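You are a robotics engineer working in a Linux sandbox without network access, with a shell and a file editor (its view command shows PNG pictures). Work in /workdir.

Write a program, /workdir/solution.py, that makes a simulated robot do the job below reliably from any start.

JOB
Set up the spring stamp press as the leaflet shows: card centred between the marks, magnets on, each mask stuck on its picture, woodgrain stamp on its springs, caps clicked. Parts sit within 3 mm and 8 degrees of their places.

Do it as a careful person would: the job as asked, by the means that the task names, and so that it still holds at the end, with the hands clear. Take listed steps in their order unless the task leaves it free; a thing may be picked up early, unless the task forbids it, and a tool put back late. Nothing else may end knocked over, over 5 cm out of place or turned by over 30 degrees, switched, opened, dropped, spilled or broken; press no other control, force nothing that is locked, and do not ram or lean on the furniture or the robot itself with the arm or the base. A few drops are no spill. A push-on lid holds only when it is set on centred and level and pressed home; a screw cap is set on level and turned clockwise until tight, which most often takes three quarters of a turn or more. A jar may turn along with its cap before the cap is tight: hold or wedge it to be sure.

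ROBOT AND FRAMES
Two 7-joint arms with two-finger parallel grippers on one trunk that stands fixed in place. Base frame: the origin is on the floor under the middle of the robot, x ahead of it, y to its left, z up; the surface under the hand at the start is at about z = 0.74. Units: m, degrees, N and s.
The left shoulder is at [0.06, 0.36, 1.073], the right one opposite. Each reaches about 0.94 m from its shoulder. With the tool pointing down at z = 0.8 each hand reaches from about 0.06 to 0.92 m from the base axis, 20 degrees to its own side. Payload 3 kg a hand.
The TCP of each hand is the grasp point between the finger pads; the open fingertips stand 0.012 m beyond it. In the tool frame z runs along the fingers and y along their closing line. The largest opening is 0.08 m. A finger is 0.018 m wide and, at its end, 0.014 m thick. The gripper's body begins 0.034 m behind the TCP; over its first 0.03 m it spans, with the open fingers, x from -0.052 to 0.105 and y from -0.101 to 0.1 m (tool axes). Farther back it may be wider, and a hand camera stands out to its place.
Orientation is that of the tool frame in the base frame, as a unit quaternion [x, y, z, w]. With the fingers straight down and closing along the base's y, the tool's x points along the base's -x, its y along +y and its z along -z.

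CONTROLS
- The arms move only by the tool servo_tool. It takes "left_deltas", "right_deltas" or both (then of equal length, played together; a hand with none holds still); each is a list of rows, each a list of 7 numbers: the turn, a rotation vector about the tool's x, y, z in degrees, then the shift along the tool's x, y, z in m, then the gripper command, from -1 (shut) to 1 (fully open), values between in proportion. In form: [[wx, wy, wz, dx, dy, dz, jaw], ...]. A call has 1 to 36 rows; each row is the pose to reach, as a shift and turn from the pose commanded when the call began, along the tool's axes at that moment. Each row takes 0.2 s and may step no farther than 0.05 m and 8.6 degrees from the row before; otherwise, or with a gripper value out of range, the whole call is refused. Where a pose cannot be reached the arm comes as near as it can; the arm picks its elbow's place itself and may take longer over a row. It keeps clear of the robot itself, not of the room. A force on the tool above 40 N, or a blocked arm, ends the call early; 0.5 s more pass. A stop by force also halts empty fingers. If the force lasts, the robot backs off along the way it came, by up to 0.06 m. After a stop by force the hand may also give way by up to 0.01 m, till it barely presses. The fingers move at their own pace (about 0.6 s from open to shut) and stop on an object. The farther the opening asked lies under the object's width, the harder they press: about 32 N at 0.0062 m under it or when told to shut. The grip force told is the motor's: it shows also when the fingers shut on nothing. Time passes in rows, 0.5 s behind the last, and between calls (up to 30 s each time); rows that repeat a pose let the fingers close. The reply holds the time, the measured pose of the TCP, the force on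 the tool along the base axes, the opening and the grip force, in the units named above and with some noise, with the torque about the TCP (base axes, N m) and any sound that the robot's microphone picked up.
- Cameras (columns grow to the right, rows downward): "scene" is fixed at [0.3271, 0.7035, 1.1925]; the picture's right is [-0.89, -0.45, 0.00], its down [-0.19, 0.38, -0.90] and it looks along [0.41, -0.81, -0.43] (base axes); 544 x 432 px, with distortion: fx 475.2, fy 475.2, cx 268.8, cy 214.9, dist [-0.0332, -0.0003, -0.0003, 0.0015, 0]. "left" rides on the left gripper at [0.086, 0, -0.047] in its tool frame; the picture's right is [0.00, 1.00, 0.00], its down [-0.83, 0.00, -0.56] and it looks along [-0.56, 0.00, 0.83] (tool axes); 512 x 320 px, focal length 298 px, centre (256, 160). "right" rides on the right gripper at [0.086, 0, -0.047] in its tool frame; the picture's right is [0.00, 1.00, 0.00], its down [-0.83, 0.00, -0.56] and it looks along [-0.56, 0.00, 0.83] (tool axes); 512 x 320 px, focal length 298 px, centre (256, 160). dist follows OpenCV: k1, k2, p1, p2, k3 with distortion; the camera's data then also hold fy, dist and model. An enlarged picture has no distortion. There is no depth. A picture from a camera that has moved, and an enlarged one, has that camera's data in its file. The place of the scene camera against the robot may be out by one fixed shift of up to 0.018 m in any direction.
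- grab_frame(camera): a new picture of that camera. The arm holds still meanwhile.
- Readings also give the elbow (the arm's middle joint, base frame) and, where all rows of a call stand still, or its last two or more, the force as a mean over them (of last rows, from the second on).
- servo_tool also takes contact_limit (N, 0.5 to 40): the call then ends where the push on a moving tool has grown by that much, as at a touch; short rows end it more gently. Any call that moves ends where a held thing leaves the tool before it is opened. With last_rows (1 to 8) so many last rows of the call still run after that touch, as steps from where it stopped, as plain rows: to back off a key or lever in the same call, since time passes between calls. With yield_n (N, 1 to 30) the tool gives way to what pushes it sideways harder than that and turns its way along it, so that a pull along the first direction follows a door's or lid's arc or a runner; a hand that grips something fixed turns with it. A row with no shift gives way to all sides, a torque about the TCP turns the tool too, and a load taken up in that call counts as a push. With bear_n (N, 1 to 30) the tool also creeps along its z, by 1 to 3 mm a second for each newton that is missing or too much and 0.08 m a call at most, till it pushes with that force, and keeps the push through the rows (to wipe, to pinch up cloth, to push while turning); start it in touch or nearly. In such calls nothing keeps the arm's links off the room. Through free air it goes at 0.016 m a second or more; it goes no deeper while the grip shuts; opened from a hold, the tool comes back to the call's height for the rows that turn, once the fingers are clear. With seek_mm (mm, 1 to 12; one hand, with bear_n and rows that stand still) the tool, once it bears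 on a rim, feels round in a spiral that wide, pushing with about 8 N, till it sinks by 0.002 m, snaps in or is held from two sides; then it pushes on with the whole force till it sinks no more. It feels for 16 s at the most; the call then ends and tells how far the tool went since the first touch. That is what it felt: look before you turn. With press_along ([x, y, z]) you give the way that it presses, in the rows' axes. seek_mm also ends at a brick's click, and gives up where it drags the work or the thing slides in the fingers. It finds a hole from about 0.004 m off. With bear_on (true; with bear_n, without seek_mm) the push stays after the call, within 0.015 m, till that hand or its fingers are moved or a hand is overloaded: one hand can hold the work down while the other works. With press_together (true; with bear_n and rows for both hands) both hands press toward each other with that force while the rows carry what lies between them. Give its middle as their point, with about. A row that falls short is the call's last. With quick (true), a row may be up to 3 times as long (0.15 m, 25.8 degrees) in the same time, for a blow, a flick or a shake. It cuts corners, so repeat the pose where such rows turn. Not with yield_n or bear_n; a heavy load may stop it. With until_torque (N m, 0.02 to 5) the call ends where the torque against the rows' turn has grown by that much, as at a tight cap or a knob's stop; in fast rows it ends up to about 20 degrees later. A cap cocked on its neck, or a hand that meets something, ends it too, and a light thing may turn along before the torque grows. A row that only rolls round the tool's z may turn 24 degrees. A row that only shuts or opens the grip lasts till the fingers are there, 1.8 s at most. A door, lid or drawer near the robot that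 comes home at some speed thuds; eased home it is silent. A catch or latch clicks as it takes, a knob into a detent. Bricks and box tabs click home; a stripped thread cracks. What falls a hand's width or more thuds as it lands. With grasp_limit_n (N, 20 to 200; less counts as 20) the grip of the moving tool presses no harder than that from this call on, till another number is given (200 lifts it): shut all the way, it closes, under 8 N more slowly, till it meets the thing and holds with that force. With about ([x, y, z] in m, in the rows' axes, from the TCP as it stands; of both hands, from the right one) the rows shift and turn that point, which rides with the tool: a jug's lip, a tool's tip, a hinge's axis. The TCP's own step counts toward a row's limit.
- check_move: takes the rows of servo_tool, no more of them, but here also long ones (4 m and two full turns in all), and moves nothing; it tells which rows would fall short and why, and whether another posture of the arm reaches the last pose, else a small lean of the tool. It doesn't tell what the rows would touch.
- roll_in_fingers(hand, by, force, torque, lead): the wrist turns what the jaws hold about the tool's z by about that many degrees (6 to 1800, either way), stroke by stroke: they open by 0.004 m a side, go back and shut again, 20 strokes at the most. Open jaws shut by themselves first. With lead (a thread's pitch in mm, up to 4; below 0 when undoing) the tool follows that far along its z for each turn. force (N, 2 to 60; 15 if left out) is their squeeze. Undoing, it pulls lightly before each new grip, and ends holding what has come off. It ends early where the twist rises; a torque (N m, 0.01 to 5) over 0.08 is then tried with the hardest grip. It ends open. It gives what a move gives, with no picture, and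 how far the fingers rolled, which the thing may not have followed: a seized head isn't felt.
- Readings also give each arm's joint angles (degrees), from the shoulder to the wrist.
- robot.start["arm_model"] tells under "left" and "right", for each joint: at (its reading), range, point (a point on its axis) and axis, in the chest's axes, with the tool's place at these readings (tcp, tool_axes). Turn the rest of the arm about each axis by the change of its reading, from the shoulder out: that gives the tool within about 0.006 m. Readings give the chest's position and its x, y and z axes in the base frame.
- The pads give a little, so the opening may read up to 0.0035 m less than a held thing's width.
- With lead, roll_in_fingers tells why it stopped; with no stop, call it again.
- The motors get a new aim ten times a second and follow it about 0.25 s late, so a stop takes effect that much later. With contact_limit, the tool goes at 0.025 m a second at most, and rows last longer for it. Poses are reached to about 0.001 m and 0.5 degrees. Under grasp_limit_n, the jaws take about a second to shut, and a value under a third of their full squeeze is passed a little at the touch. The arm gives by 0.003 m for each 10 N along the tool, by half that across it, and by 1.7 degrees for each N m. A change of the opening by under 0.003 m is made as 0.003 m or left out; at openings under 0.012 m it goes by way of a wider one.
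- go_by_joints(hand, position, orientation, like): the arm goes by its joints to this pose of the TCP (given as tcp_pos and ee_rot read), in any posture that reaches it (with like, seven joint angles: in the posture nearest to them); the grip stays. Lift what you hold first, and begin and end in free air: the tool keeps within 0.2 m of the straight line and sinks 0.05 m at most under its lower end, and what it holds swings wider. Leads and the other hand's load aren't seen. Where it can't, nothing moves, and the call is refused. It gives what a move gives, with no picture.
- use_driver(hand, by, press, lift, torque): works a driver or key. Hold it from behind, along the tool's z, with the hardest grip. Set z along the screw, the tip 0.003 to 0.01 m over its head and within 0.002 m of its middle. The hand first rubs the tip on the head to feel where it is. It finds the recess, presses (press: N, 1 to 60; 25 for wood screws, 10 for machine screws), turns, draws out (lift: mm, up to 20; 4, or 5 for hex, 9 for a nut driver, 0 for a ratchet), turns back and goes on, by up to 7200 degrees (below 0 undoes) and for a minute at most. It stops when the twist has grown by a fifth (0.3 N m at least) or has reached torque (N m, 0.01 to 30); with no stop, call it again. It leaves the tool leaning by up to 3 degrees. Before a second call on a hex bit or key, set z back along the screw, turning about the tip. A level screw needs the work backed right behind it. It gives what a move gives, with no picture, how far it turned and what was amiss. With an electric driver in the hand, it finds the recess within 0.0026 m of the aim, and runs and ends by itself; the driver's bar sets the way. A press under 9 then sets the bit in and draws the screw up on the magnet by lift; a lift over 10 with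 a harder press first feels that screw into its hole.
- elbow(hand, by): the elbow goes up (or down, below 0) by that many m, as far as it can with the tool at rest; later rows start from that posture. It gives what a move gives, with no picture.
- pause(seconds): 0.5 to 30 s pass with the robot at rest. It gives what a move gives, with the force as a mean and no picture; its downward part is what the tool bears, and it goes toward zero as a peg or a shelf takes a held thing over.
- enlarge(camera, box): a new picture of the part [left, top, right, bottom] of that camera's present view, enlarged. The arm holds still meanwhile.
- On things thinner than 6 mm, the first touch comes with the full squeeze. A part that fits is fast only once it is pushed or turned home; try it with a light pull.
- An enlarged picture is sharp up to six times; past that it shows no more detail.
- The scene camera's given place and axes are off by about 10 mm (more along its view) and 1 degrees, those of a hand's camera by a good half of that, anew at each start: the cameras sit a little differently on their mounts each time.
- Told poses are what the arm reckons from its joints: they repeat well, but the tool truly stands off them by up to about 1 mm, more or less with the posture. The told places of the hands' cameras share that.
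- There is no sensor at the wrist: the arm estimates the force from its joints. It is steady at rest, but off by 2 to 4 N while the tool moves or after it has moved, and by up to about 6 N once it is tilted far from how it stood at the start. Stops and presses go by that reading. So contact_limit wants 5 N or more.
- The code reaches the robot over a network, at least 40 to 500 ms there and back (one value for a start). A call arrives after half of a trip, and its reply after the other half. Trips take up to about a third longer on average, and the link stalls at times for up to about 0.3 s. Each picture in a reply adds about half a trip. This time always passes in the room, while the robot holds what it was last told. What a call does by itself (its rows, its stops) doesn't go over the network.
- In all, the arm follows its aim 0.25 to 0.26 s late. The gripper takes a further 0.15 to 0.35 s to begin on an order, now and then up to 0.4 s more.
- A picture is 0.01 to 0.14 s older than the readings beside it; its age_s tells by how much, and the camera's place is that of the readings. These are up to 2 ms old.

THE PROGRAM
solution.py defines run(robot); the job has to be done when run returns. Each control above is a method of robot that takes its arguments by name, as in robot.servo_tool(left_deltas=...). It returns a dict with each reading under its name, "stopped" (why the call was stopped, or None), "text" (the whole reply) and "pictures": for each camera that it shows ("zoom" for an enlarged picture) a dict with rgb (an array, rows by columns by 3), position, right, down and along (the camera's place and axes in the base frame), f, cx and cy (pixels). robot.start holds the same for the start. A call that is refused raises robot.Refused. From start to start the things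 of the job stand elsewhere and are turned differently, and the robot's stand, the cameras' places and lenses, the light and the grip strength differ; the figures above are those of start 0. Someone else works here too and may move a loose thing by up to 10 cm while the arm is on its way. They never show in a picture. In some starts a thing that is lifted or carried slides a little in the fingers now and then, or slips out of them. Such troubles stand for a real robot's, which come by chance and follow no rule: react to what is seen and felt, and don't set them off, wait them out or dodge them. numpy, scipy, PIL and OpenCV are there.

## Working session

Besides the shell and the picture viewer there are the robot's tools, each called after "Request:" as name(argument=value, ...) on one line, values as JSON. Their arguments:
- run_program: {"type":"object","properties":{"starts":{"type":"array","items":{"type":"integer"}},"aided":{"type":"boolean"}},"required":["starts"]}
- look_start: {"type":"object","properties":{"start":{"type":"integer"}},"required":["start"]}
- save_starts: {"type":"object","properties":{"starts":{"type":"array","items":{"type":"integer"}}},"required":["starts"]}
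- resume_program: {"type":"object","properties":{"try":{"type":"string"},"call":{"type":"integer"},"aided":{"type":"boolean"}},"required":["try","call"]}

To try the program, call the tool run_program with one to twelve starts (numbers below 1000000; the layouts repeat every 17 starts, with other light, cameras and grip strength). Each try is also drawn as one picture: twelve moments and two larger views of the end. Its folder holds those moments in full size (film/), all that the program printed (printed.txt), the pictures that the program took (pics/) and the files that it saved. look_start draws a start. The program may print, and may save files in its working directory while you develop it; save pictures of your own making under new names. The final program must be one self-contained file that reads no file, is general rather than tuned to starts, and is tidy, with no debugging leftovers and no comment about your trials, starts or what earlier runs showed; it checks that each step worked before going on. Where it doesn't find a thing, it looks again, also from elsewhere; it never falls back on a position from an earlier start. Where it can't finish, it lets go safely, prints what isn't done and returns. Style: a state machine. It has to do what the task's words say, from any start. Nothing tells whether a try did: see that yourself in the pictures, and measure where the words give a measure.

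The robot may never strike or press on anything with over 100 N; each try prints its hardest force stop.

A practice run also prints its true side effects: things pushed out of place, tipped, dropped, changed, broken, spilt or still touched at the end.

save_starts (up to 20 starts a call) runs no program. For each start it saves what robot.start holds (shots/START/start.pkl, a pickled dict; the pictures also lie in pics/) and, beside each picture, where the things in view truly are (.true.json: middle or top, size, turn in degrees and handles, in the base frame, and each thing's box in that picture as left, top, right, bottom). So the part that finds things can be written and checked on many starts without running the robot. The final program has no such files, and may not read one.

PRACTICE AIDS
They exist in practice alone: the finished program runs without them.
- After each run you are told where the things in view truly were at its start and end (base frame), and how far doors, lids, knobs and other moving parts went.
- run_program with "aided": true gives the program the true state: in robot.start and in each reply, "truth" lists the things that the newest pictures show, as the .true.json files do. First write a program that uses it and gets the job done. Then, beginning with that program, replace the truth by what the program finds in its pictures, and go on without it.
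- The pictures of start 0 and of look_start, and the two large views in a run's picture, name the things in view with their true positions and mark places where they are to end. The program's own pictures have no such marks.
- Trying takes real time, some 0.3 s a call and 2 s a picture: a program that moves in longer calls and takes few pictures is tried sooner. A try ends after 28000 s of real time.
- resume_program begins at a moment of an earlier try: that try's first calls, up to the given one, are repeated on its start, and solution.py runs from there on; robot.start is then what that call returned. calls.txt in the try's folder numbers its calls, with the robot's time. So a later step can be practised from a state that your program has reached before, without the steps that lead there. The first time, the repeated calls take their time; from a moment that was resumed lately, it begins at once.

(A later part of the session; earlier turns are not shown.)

```bash
cd /workdir && cat > solution.py <<'E'
import numpy as np, pickle, time
from scipy.spatial.transform import Rotation as Ro
def pose(r,h): return np.array(r[h+'_tcp_pos']), Ro.from_quat(r[h+'_ee_rot'])
def rows(p0,R0,p1,R1,jaw,step=0.04,ang=7):
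    d=R0.inv().apply(p1-p0); w=(R0.inv()*R1).as_rotvec(degrees=True)
    n=int(max(1,np.ceil(np.linalg.norm(d)/step),np.ceil(np.linalg.norm(w)/ang)))
    return [list(w*k/n)+list(d*k/n)+[jaw] for k in range(1,n+1)]
def run(robot):
    r=robot.start
    DOWN=Ro.from_quat([0,1,0,0])
    p,R=pose(r,'left')
    R1=Ro.from_euler('y',-22,degrees=True)*DOWN
    r=robot.servo_tool(left_deltas=rows(p,R,np.array([0.55,-0.02,1.08]),R1,1))
    print(r['text']); print(r.keys(), r['pictures'].keys())
    r=robot.grab_frame(camera='left'); print(r['text'],r.keys())
    for box in ([128,40,384,200],[170,120,256,174],[256,120,342,174]):
        r=robot.enlarge(camera='left',box=box); print(r['text'],{k:(v if k!='rgb' else v.shape) for k,v in r['pictures']['zoom'].items()})
    r=robot.pause(seconds=0.5); print(r['text'])
    r=robot.check_move(left_deltas=[[0,0,0,-0.4,0,0,1]]); print(r)
E
```

```text
(no output)
```

Request:
run_program(starts=[6])

```text
start 6: the program ran to its end; ended at 4 s after 7 calls; force stops 0; side effects: none; picture: runs/003_start6/film.png
truly, at the start (base frame, m): spring stamp press middle [0.566, -0.064, 0.773], turned -84.0 degrees; stamped card panel middle [0.522, 0.169, 0.764], turned -94.0 degrees; blue maple mask middle [0.706, 0.092, 0.756], turned -117.0 degrees; blue birch mask middle [0.722, 0.187, 0.756], turned -72.0 degrees; blue beech mask middle [0.71, 0.14, 0.756], turned -87.0 degrees; blue large acorn mask middle [0.661, 0.174, 0.756], turned -112.0 degrees; blue small acorn mask middle [0.657, 0.1, 0.755], turned 130.0 degrees; woodgrain stamp bar middle [0.448, -0.3, 0.762], turned 7.0 degrees; coil spring middle [0.629, -0.338, 0.764], turned 71.0 degrees; red knob magnet middle [0.506, -0.327, 0.758],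 turned -89.0 degrees; coil spring middle [0.617, -0.378, 0.764], turned -89.0 degrees; red knob magnet middle [0.507, -0.381, 0.758], turned -89.0 degrees; yellow post cap middle [0.561, -0.325, 0.757], turned -89.0 degrees; yellow post cap middle [0.578, -0.38, 0.757], turned 168.0 degrees; stamp rest middle [0.574, -0.227, 0.75], turned -89.0 degrees; green beech leaf cut-out middle [0.675, 0.292, 0.787], turned -90.0 degrees
truly, at the end (base frame, m): spring stamp press middle [0.566, -0.064, 0.773], turned -84.0 degrees; stamped card panel middle [0.522, 0.169, 0.764], turned -94.0 degrees; blue maple mask middle [0.706, 0.092, 0.756], turned -117.0 degrees; blue birch mask middle [0.722, 0.187, 0.756], turned -72.0 degrees; blue beech mask middle [0.71, 0.14, 0.756], turned -87.0 degrees; blue large acorn mask middle [0.661, 0.174, 0.756], turned -112.0 degrees; blue small acorn mask middle [0.657, 0.1, 0.755], turned 130.0 degrees; woodgrain stamp bar middle [0.448, -0.3, 0.762], turned 7.0 degrees; coil spring middle [0.629, -0.338, 0.764], turned 71.0 degrees; red knob magnet middle [0.506, -0.327, 0.758], turned -89.0 degrees; coil spring middle [0.617, -0.378, 0.764], turned -89.0 degrees; red knob magnet middle [0.507, -0.381, 0.758], turned -89.0 degrees; yellow post cap middle [0.561, -0.325, 0.757], turned -89.0 degrees; yellow post cap middle [0.578, -0.38, 0.757], turned 168.0 degrees; stamp rest middle [0.574, -0.227, 0.75], turned -89.0 degrees; peg board middle [0.562, -0.352, 0.75], turned -89.0 degrees
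, 'clock', 'left_tcp_pos', 'left_ee_rot', 'left_ft_force', 'left_wrist_torque', 'left_opening', 'left_grip_force', 'left_joint angles', 'left_elbow', 'right_tcp_pos', 'right_ee_rot', 'right_ft_force', 'right_wrist_torque', 'right_opening', 'right_grip_force', 'right_joint angles', 'right_elbow', "left joints allow a turn about the tool's z of", 'chest position', 'chest axes', 'pictures']) dict_keys([])
taken dict_keys(['stopped', 'text', 'taken', 'pictures'])
2.00 times; it has an f, cx and cy of its own {'position': array([ 0.4525, -0.021 ,  1.0916]), 'right': array([-0.0024,  1.    ,  0.0038]), 'down': array([ 0.5577, -0.0018,  0.8301]), 'along': array([ 0.8301,  0.0041, -0.5577]), 'f': 595.2, 'cx': 256.0, 'cy': 240.0, 'age_s': 0.114, 'rgb': (320, 512, 3)}
5.93 times; it has an f, cx and cy of its own {'position': array([ 0.4525, -0.0209,  1.0916]), 'right': array([-0.0023,  1.    ,  0.0036]), 'down': array([ 0.5579, -0.0017,  0.83  ]), 'along': array([ 0.83  ,  0.0039, -0.5579]), 'f': 1763.6, 'cx': 510.8, 'cy': 237.0, 'age_s': 0.126, 'rgb': (320, 512, 3)}
5.93 times; it has an f, cx and cy of its own {'position': array([ 0.4526, -0.0208,  1.0916]), 'right': array([-0.0022,  1.    ,  0.0035]), 'down': array([ 0.5579, -0.0017,  0.8299]), 'along': array([ 0.8299,  0.0039, -0.5579]), 'f': 1763.6, 'cx': 1.2, 'cy': 237.0, 'age_s': 0.109, 'rgb': (320, 512, 3)}
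clock: 4.1
left_tcp_pos: [0.5504, -0.0204, 1.0802]
left_ee_rot: [0.0, 0.982, 0.001, 0.19]
left_ft_force: [0.5, 0.2, 1.0]
left_mean force: [0.43, 0.11, 1.04]
left_wrist_torque: [-0.02, 0.08, -0.1]
left_opening: 0.0799
left_grip_force: 0.1
left_joint angles: [24.7, 4.8, 16.0, 116.6, -22.5, 44.1, 54.8]
left_elbow: [0.1461, 0.2951, 1.3811]
right_tcp_pos: [0.4535, -0.2408, 1.0297]
right_ee_rot: [0.0, 1.0, 0.0, 0.0]
right_ft_force: [0.4, 0.5, -1.1]
right_mean force: [0.33, 0.62, -1.08]
right_wrist_torque: [-0.13, 0.01, 0.13]
right_opening: 0.0799
right_grip_force: 0.1
right_joint angles: [9.4, -21.0, 7.3, 147.1, 3.2, 53.8, 14.3]
right_elbow: [0.0218, -0.3562, 1.3971]
chest position: [-0.0002, 0.0001, 1.073]
chest axes: [[1.0, 0.0, 0.0], [0.0, 1.0, 0.0], [0.0, 0.0, 1.0]]
{'stopped': None, 'text': 'left hand would fall short: row 1 (row 1: the arm is stretched; short by 0.145 m and 0.0 degrees; no clear posture reaches the last pose from here)', 'left hand would fall short': 'row 1 (row 1: the arm is stretched; short by 0.145 m and 0.0 degrees; no clear posture reaches the last pose from here)', 'pictures': {}}
```

```bash
cd /workdir && ls -R runs/003_start6; cat runs/003_start6/calls.txt; head -30 runs/003_start6/printed.txt | cut -c1-300
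```

```text
runs/003_start6:
calls.txt
film
film.png
pics
printed.txt
solution.py

runs/003_start6/film:
00_0s.png
01_0s.png
02_0s.png
03_0s.png
04_0s.png
05_0s.png
06_4s.png
07_4s.png
08_4s.png
09_4s.png
10_4s.png
11_4s.png

runs/003_start6/pics:
000_left.json
000_left.png
000_right.json
000_right.png
000_scene.json
000_scene.png
002_left.json
002_left.png
003_zoom.json
003_zoom.png
004_zoom.json
004_zoom.png
005_zoom.json
005_zoom.png
1 1.8 s servo_tool
2 2.0 s grab_frame
3 2.3 s enlarge
4 2.5 s enlarge
5 2.8 s enlarge
6 4.1 s pause
7 4.2 s check_move
clock: 1.8
left_tcp_pos: [0.5507, -0.0203, 1.0801]
left_ee_rot: [-0.001, 0.982, 0.003, 0.19]
left_ft_force: [-0.1, 0.4, 0.8]
left_wrist_torque: [0.01, -0.05, -0.03]
left_opening: 0.0799
left_grip_force: 0.0
left_joint angles: [24.8, 4.9, 16.0, 116.4, -22.6, 44.4, 55.0]
left_elbow: [0.1471, 0.295, 1.3809]
right_tcp_pos: [0.4536, -0.2408, 1.0297]
right_ee_rot: [0.0, 1.0, 0.0, 0.0]
right_ft_force: [0.2, 0.2, -1.3]
right_wrist_torque: [-0.13, 0.0, 0.1]
right_opening: 0.0799
right_grip_force: 0.0
right_joint angles: [9.3, -21.0, 7.3, 147.1, 3.2, 53.8, 14.3]
right_elbow: [0.0218, -0.3562, 1.3971]
left joints allow a turn about the tool's z of: [260.0, -60.0]
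chest position: [-0.0001, 0.0003, 1.073]
chest axes: [[1.0, 0.0, -0.0001], [0.0, 1.0, -0.0001], [0.0001, 0.0001, 1.0]]
dict_keys(['stopped', 'text', 'clock', 'left_tcp_pos', 'left_ee_rot', 'left_ft_force', 'left_wrist_torque', 'left_opening', 'left_grip_force', 'left_joint angles', 'left_elbow', 'right_tcp_pos', 'right_ee_rot', 'right_ft_force', 'right_wrist_torque', 'right_opening', 'right_grip_force', 'right_joint
taken dict_keys(['stopped', 'text', 'taken', 'pictures'])
2.00 times; it has an f, cx and cy of its own {'position': array([ 0.4525, -0.021 ,  1.0916]), 'right': array([-0.0024,  1.    ,  0.0038]), 'down': array([ 0.5577, -0.0018,  0.8301]), 'along': array([ 0.8301,  0.0041, -0.5577]), 'f': 595.2, 'cx': 256.0, 'cy': 240.0, 'age_s': 0.114, 'rgb': (320, 512,
5.93 times; it has an f, cx and cy of its own {'position': array([ 0.4525, -0.0209,  1.0916]), 'right': array([-0.0023,  1.    ,  0.0036]), 'down': array([ 0.5579, -0.0017,  0.83  ]), 'along': array([ 0.83  ,  0.0039, -0.5579]), 'f': 1763.6, 'cx': 510.8, 'cy': 237.0, 'age_s': 0.126, 'rgb': (320, 512
5.93 times; it has an f, cx and cy of its own {'position': array([ 0.4526, -0.0208,  1.0916]), 'right': array([-0.0022,  1.    ,  0.0035]), 'down': array([ 0.5579, -0.0017,  0.8299]), 'along': array([ 0.8299,  0.0039, -0.5579]), 'f': 1763.6, 'cx': 1.2, 'cy': 237.0, 'age_s': 0.109, 'rgb': (320, 512, 
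clock: 4.1
left_tcp_pos: [0.5504, -0.0204, 1.0802]
left_ee_rot: [0.0, 0.982, 0.001, 0.19]
left_ft_force: [0.5, 0.2, 1.0]
left_mean force: [0.43, 0.11, 1.04]
```

View /workdir/runs/003_start6/film.png

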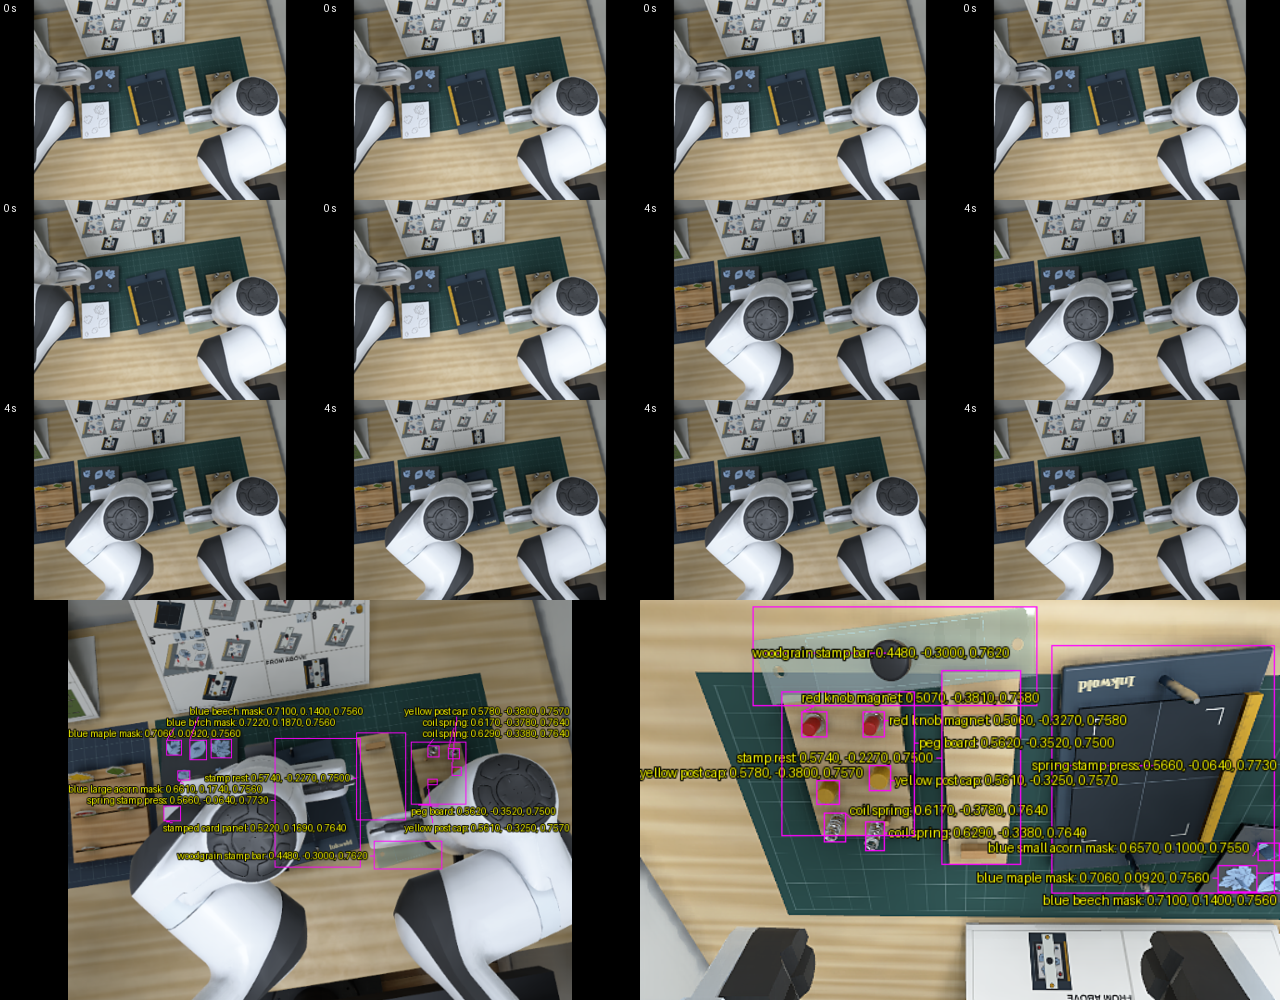

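```bash
cd /workdir && cat > tile.py <<'E'
import sys
from PIL import Image
# tile.py out cols scale rot files...
out,cols,sc,rot=sys.argv[1],int(sys.argv[2]),float(sys.argv[3]),int(sys.argv[4]); fs=sys.argv[5:]
ims=[Image.open(f).convert('RGB').rotate(rot,expand=True) for f in fs]
ims=[i.resize((int(i.width*sc),int(i.height*sc)),Image.LANCZOS) for i in ims]
w=max(i.width for i in ims);h=max(i.height for i in ims)
m=Image.new('RGB',(w*cols,h*((len(ims)+cols-1)//cols)))
for k,i in enumerate(ims): m.paste(i,(w*(k%cols),h*(k//cols)))
m.save(out)
E
python3 tile.py v/a.png 2 1.5 180 runs/003_start6/pics/00[2345]*.png
```

```text
(no output)
```

View /workdir/v/a.png

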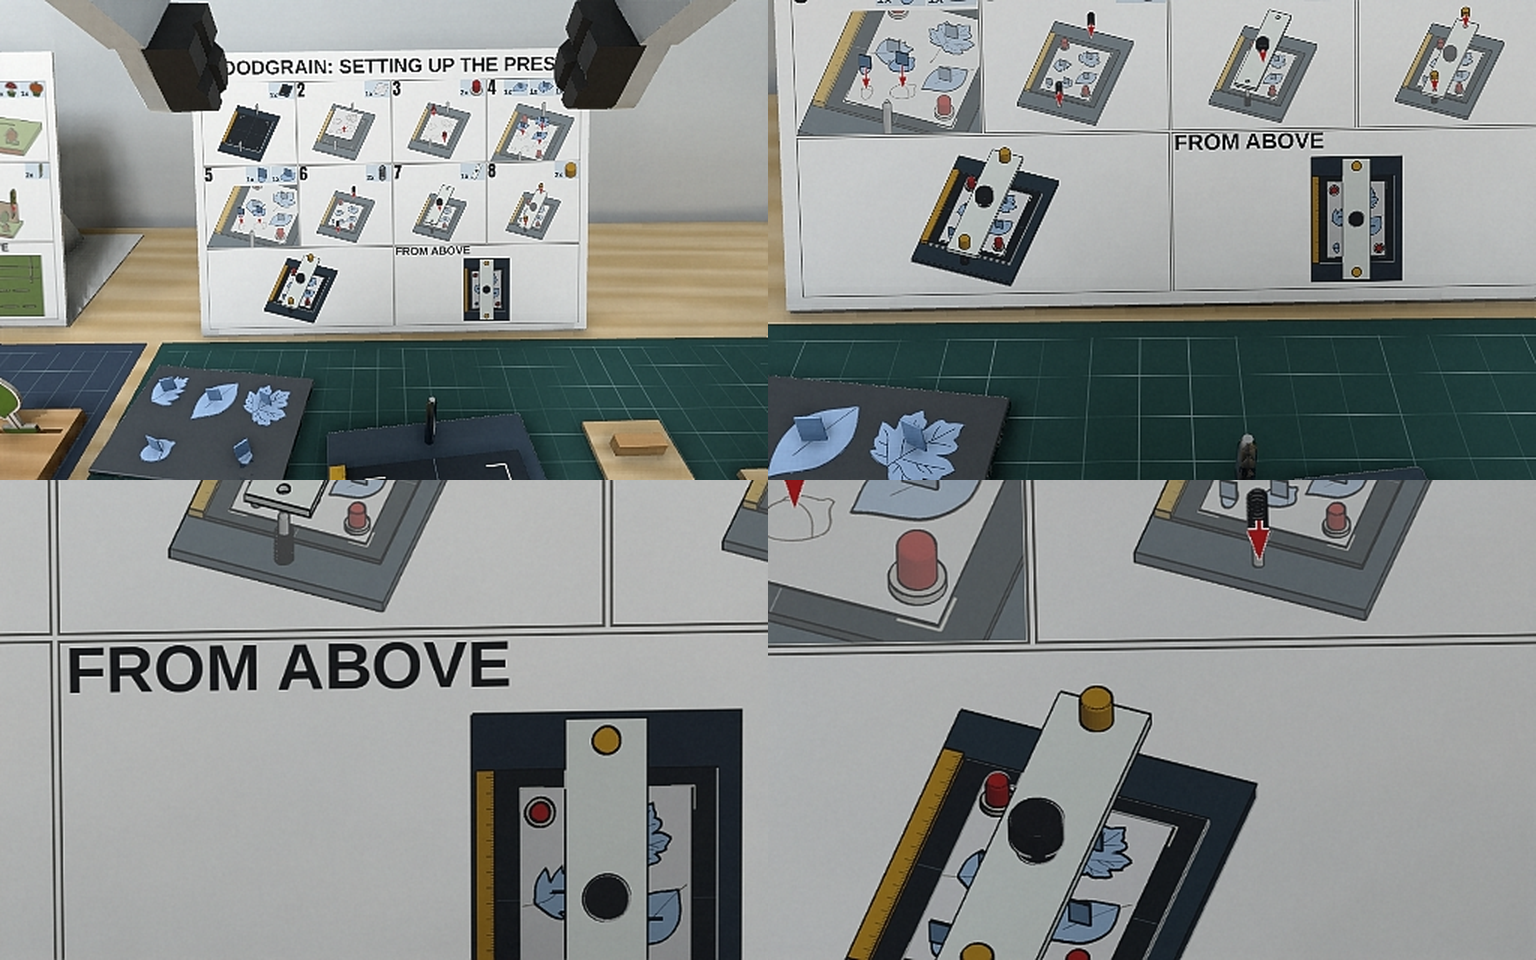

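```bash
cd /workdir && cat > solution.py <<'E'
import numpy as np, pickle, time
from scipy.spatial.transform import Rotation as Ro
def pose(r,h): return np.array(r[h+'_tcp_pos']), Ro.from_quat(r[h+'_ee_rot'])
def rows(p0,R0,p1,R1,jaw,step=0.04,ang=7):
    d=R0.inv().apply(p1-p0); w=(R0.inv()*R1).as_rotvec(degrees=True)
    n=int(max(1,np.ceil(np.linalg.norm(d)/step),np.ceil(np.linalg.norm(w)/ang)))
    return [list(w*k/n)+list(d*k/n)+[jaw] for k in range(1,n+1)]
def run(robot):
    r=robot.start
    DOWN=Ro.from_quat([0,1,0,0])
    p,R=pose(r,'left')
    R1=Ro.from_euler('y',-22,degrees=True)*DOWN
    r=robot.servo_tool(left_deltas=rows(p,R,np.array([0.55,-0.02,1.08]),R1,1))
    for y in (121,203):
        for x in (252,346,440,536):
            u,v=512-x/1.5,320-y/1.5
            robot.enlarge(camera='left',box=[u-45,v-28,u+45,v+28])
    for x in (300,487):
        u,v=512-x/1.5,320-288/1.5
        robot.enlarge(camera='left',box=[u-43,v-27,u+43,v+27])
E
```

```text
(no output)
```

Request:
run_program(starts=[6])

```text
start 6: the program ran to its end; ended at 5 s after 11 calls; force stops 0; side effects: none; picture: runs/004_start6/film.png
truly, at the start (base frame, m): spring stamp press middle [0.566, -0.064, 0.773], turned -84.0 degrees; stamped card panel middle [0.522, 0.169, 0.764], turned -94.0 degrees; blue maple mask middle [0.706, 0.092, 0.756], turned -117.0 degrees; blue birch mask middle [0.722, 0.187, 0.756], turned -72.0 degrees; blue beech mask middle [0.71, 0.14, 0.756], turned -87.0 degrees; blue large acorn mask middle [0.661, 0.174, 0.756], turned -112.0 degrees; blue small acorn mask middle [0.657, 0.1, 0.755], turned 130.0 degrees; woodgrain stamp bar middle [0.448, -0.3, 0.762], turned 7.0 degrees; coil spring middle [0.629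, -0.338, 0.764], turned 71.0 degrees; red knob magnet middle [0.506, -0.327, 0.758], turned -89.0 degrees; coil spring middle [0.617, -0.378, 0.764], turned -89.0 degrees; red knob magnet middle [0.507, -0.381, 0.758], turned -89.0 degrees; yellow post cap middle [0.561, -0.325, 0.757], turned -89.0 degrees; yellow post cap middle [0.578, -0.38, 0.757], turned 168.0 degrees; stamp rest middle [0.574, -0.227, 0.75], turned -89.0 degrees; green beech leaf cut-out middle [0.675, 0.292, 0.787], turned -90.0 degrees
truly, at the end (base frame, m): spring stamp press middle [0.566, -0.064, 0.773], turned -84.0 degrees; stamped card panel middle [0.522, 0.169, 0.764], turned -94.0 degrees; blue maple mask middle [0.706, 0.092, 0.756], turned -117.0 degrees; blue birch mask middle [0.722, 0.187, 0.756], turned -72.0 degrees; blue beech mask middle [0.71, 0.14, 0.756], turned -87.0 degrees; blue large acorn mask middle [0.661, 0.174, 0.756], turned -112.0 degrees; blue small acorn mask middle [0.657, 0.1, 0.755], turned 130.0 degrees; woodgrain stamp bar middle [0.448, -0.3, 0.762], turned 7.0 degrees; coil spring middle [0.629, -0.338, 0.764], turned 71.0 degrees; red knob magnet middle [0.506, -0.327, 0.758], turned -89.0 degrees; coil spring middle [0.617, -0.378, 0.764], turned -89.0 degrees; red knob magnet middle [0.507, -0.381, 0.758], turned -89.0 degrees; yellow post cap middle [0.561, -0.325, 0.757], turned -89.0 degrees; yellow post cap middle [0.578, -0.38, 0.757], turned 168.0 degrees; stamp rest middle [0.574, -0.227, 0.75], turned -89.0 degrees; peg board middle [0.562, -0.352, 0.75], turned -89.0 degrees
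```

```bash
cd /workdir && d=$(ls -d runs/*|tail -1); python3 tile.py v/a.png 2 1.7 180 $d/pics/00[2345]*zoom.png;  python3 tile.py v/b.png 2 1.7 180 $d/pics/00[6789]*zoom.png; python3 tile.py v/c.png 1 3 180 $d/pics/01*zoom.png
```

```text
(no output)
```

View /workdir/v/a.png

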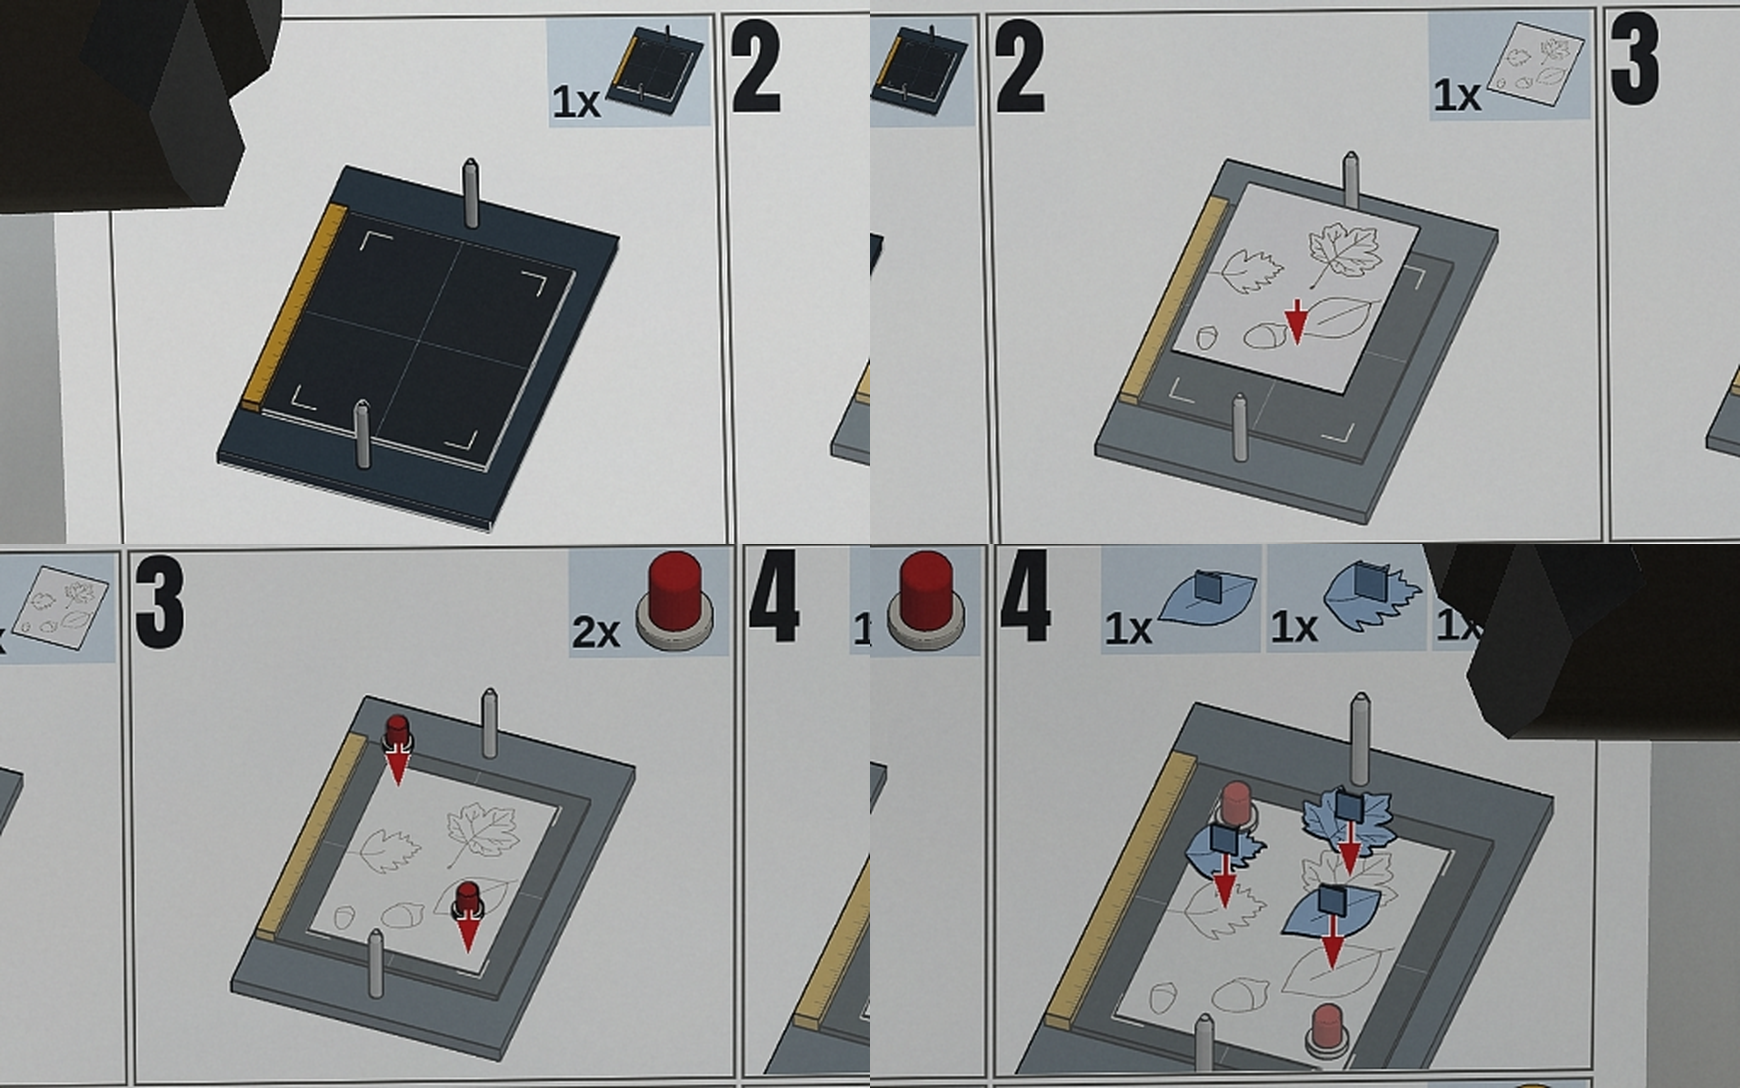

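View /workdir/v/b.png

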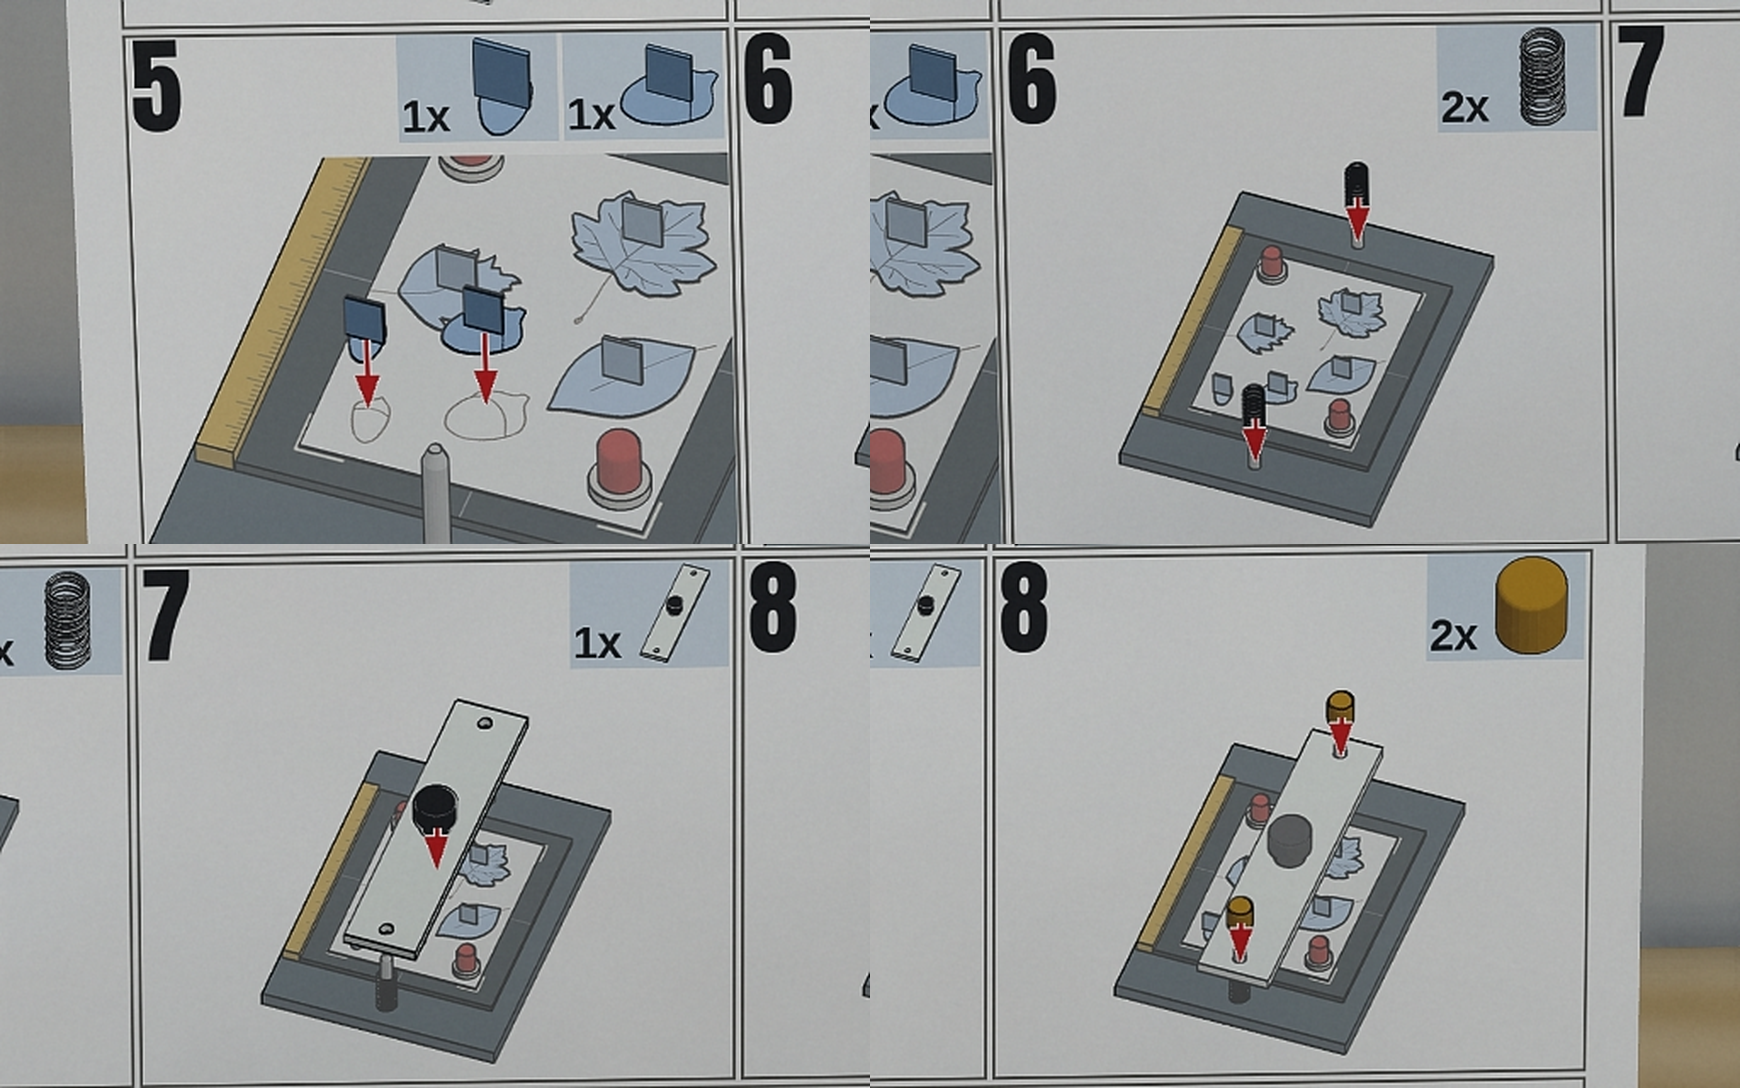

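View /workdir/v/c.png

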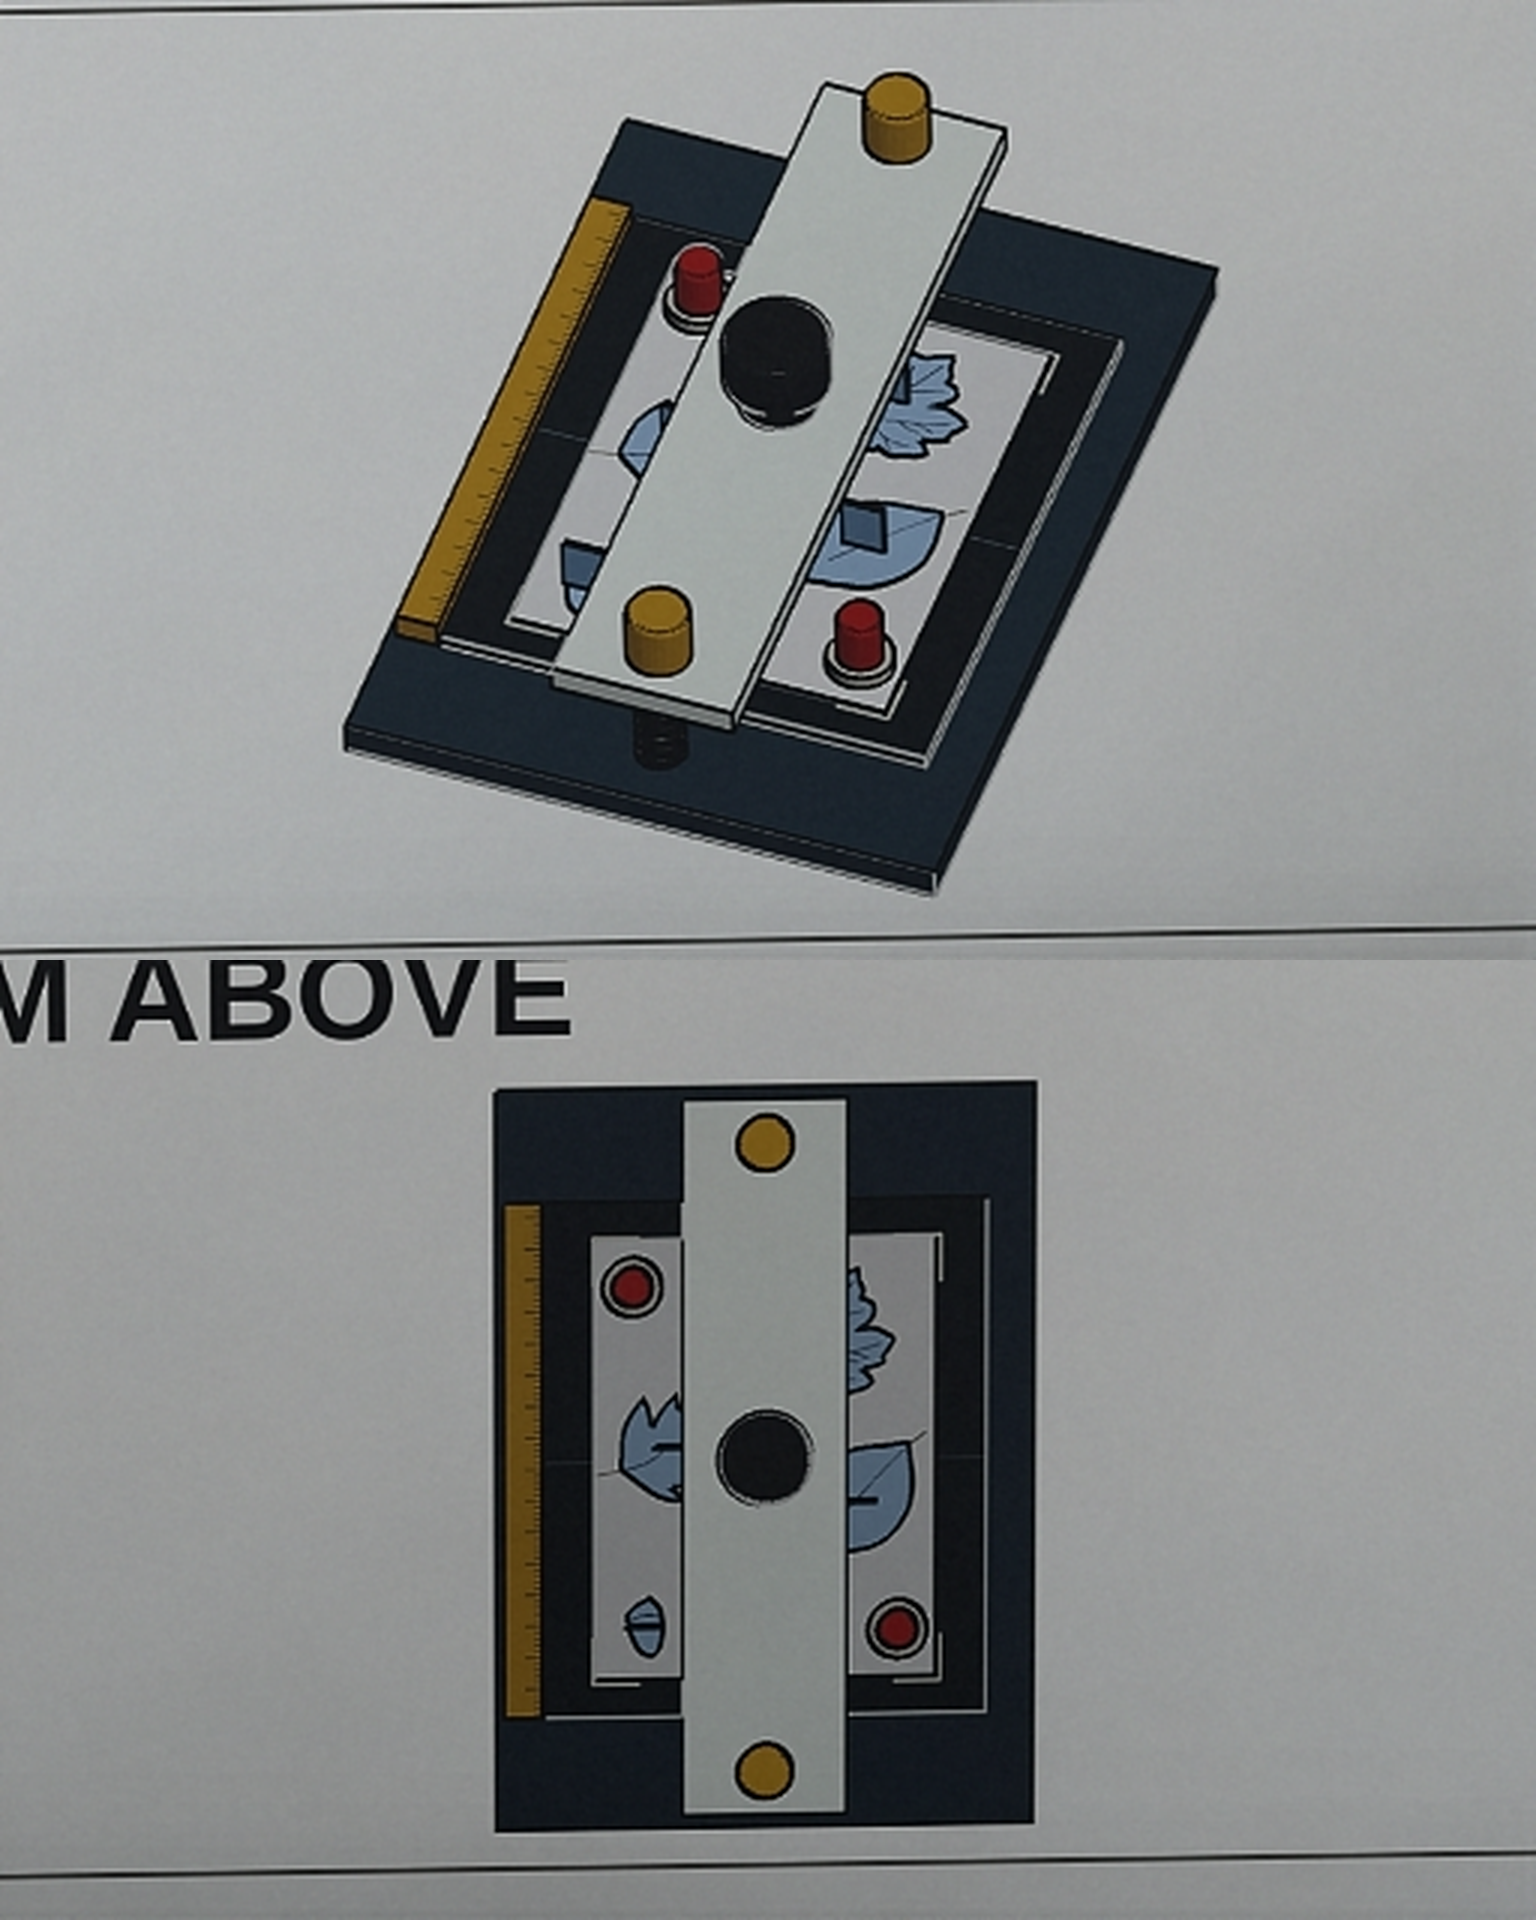

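```bash
cd /workdir
python3 - <<'E'
import json,numpy as np
np.set_printoptions(precision=3,suppress=True,linewidth=200)
L=np.array([.06,.36]);Rr=np.array([.06,-.36])
for s in range(17):
    seen={}
    for c in ['scene','left','right']:
        for t in json.load(open(f'/workdir/shots/{s}/pics/000_{c}.true.json'))['things']:
            seen[(t['name'],tuple(t['centre']))]=t
    T=list(seen.values())
    g=lambda n:[t for t in T if n in t['name']]
    p=g('press')[0]; a=np.radians(p['yaw']); X=np.array([np.cos(a),np.sin(a)]);Y=np.array([-np.sin(a),np.cos(a)]);c=np.array(p['centre'][:2])
    P=lambda x,y:c+X*x+Y*y
    d=lambda q,S:np.linalg.norm(np.array(q[:2])-S)
    print(s,'L:maplepic %.3f beechpic %.3f birchpic %.3f'%(d(P(.017,.039),L),d(P(.028,-.013),L),d(P(-.028,.004),L)),'masks %.3f'%max(d(t['centre'],L) for t in g(' mask') if 'tile' not in t['name']),'| farpost L %.3f R %.3f'%(d(P(0,.1),L),d(P(0,.1),Rr)),'ctrR %.3f magR %.3f'%(d(c,Rr),d(P(-.042,.054),Rr)),'springs %.3f'%max(d(t['centre'],Rr) for t in g('coil')),'bar %.3f'%d(g('bar')[0]['centre'],Rr))
E
```

```text
0 L:maplepic 0.724 beechpic 0.682 birchpic 0.674 masks 0.812 | farpost L 0.773 R 0.804 ctrR 0.721 magR 0.790 springs 0.689 bar 0.718
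1 L:maplepic 0.701 beechpic 0.665 birchpic 0.647 masks 0.694 | farpost L 0.743 R 0.737 ctrR 0.650 magR 0.719 springs 0.643 bar 0.635
2 L:maplepic 0.784 beechpic 0.743 birchpic 0.732 masks 0.794 | farpost L 0.831 R 0.824 ctrR 0.736 magR 0.804 springs 0.777 bar 0.494
3 L:maplepic 0.731 beechpic 0.689 birchpic 0.682 masks 0.784 | farpost L 0.781 R 0.792 ctrR 0.711 magR 0.780 springs 0.737 bar 0.676
4 L:maplepic 0.742 beechpic 0.711 birchpic 0.686 masks 0.708 | farpost L 0.778 R 0.714 ctrR 0.621 magR 0.687 springs 0.700 bar 0.503
5 L:maplepic 0.724 beechpic 0.685 birchpic 0.672 masks 0.759 | farpost L 0.771 R 0.817 ctrR 0.730 magR 0.798 springs 0.672 bar 0.676
6 L:maplepic 0.700 beechpic 0.672 birchpic 0.643 masks 0.699 | farpost L 0.733 R 0.679 ctrR 0.586 magR 0.653 springs 0.569 bar 0.393
7 L:maplepic 0.734 beechpic 0.693 birchpic 0.683 masks 0.755 | farpost L 0.782 R 0.796 ctrR 0.712 magR 0.780 springs 0.636 bar 0.665
8 L:maplepic 0.813 beechpic 0.771 birchpic 0.762 masks 0.783 | farpost L 0.862 R 0.880 ctrR 0.792 magR 0.860 springs 0.783 bar 0.715
9 L:maplepic 0.852 beechpic 0.818 birchpic 0.797 masks 0.827 | farpost L 0.892 R 0.795 ctrR 0.700 magR 0.765 springs 0.653 bar 0.781
10 L:maplepic 0.727 beechpic 0.688 birchpic 0.675 masks 0.787 | farpost L 0.774 R 0.811 ctrR 0.725 magR 0.793 springs 0.776 bar 0.686
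11 L:maplepic 0.792 beechpic 0.756 birchpic 0.738 masks 0.810 | farpost L 0.834 R 0.787 ctrR 0.695 magR 0.762 springs 0.754 bar 0.665
12 L:maplepic 0.736 beechpic 0.697 birchpic 0.684 masks 0.724 | farpost L 0.782 R 0.794 ctrR 0.707 magR 0.775 springs 0.547 bar 0.543
13 L:maplepic 0.817 beechpic 0.780 birchpic 0.763 masks 0.816 | farpost L 0.860 R 0.888 ctrR 0.795 magR 0.861 springs 0.717 bar 0.714
14 L:maplepic 0.733 beechpic 0.698 birchpic 0.679 masks 0.768 | farpost L 0.775 R 0.757 ctrR 0.668 magR 0.735 springs 0.620 bar 0.677
15 L:maplepic 0.725 beechpic 0.688 birchpic 0.672 masks 0.742 | farpost L 0.769 R 0.809 ctrR 0.719 magR 0.787 springs 0.637 bar 0.638
16 L:maplepic 0.722 beechpic 0.681 birchpic 0.671 masks 0.729 | farpost L 0.771 R 0.807 ctrR 0.724 magR 0.792 springs 0.686 bar 0.608
```

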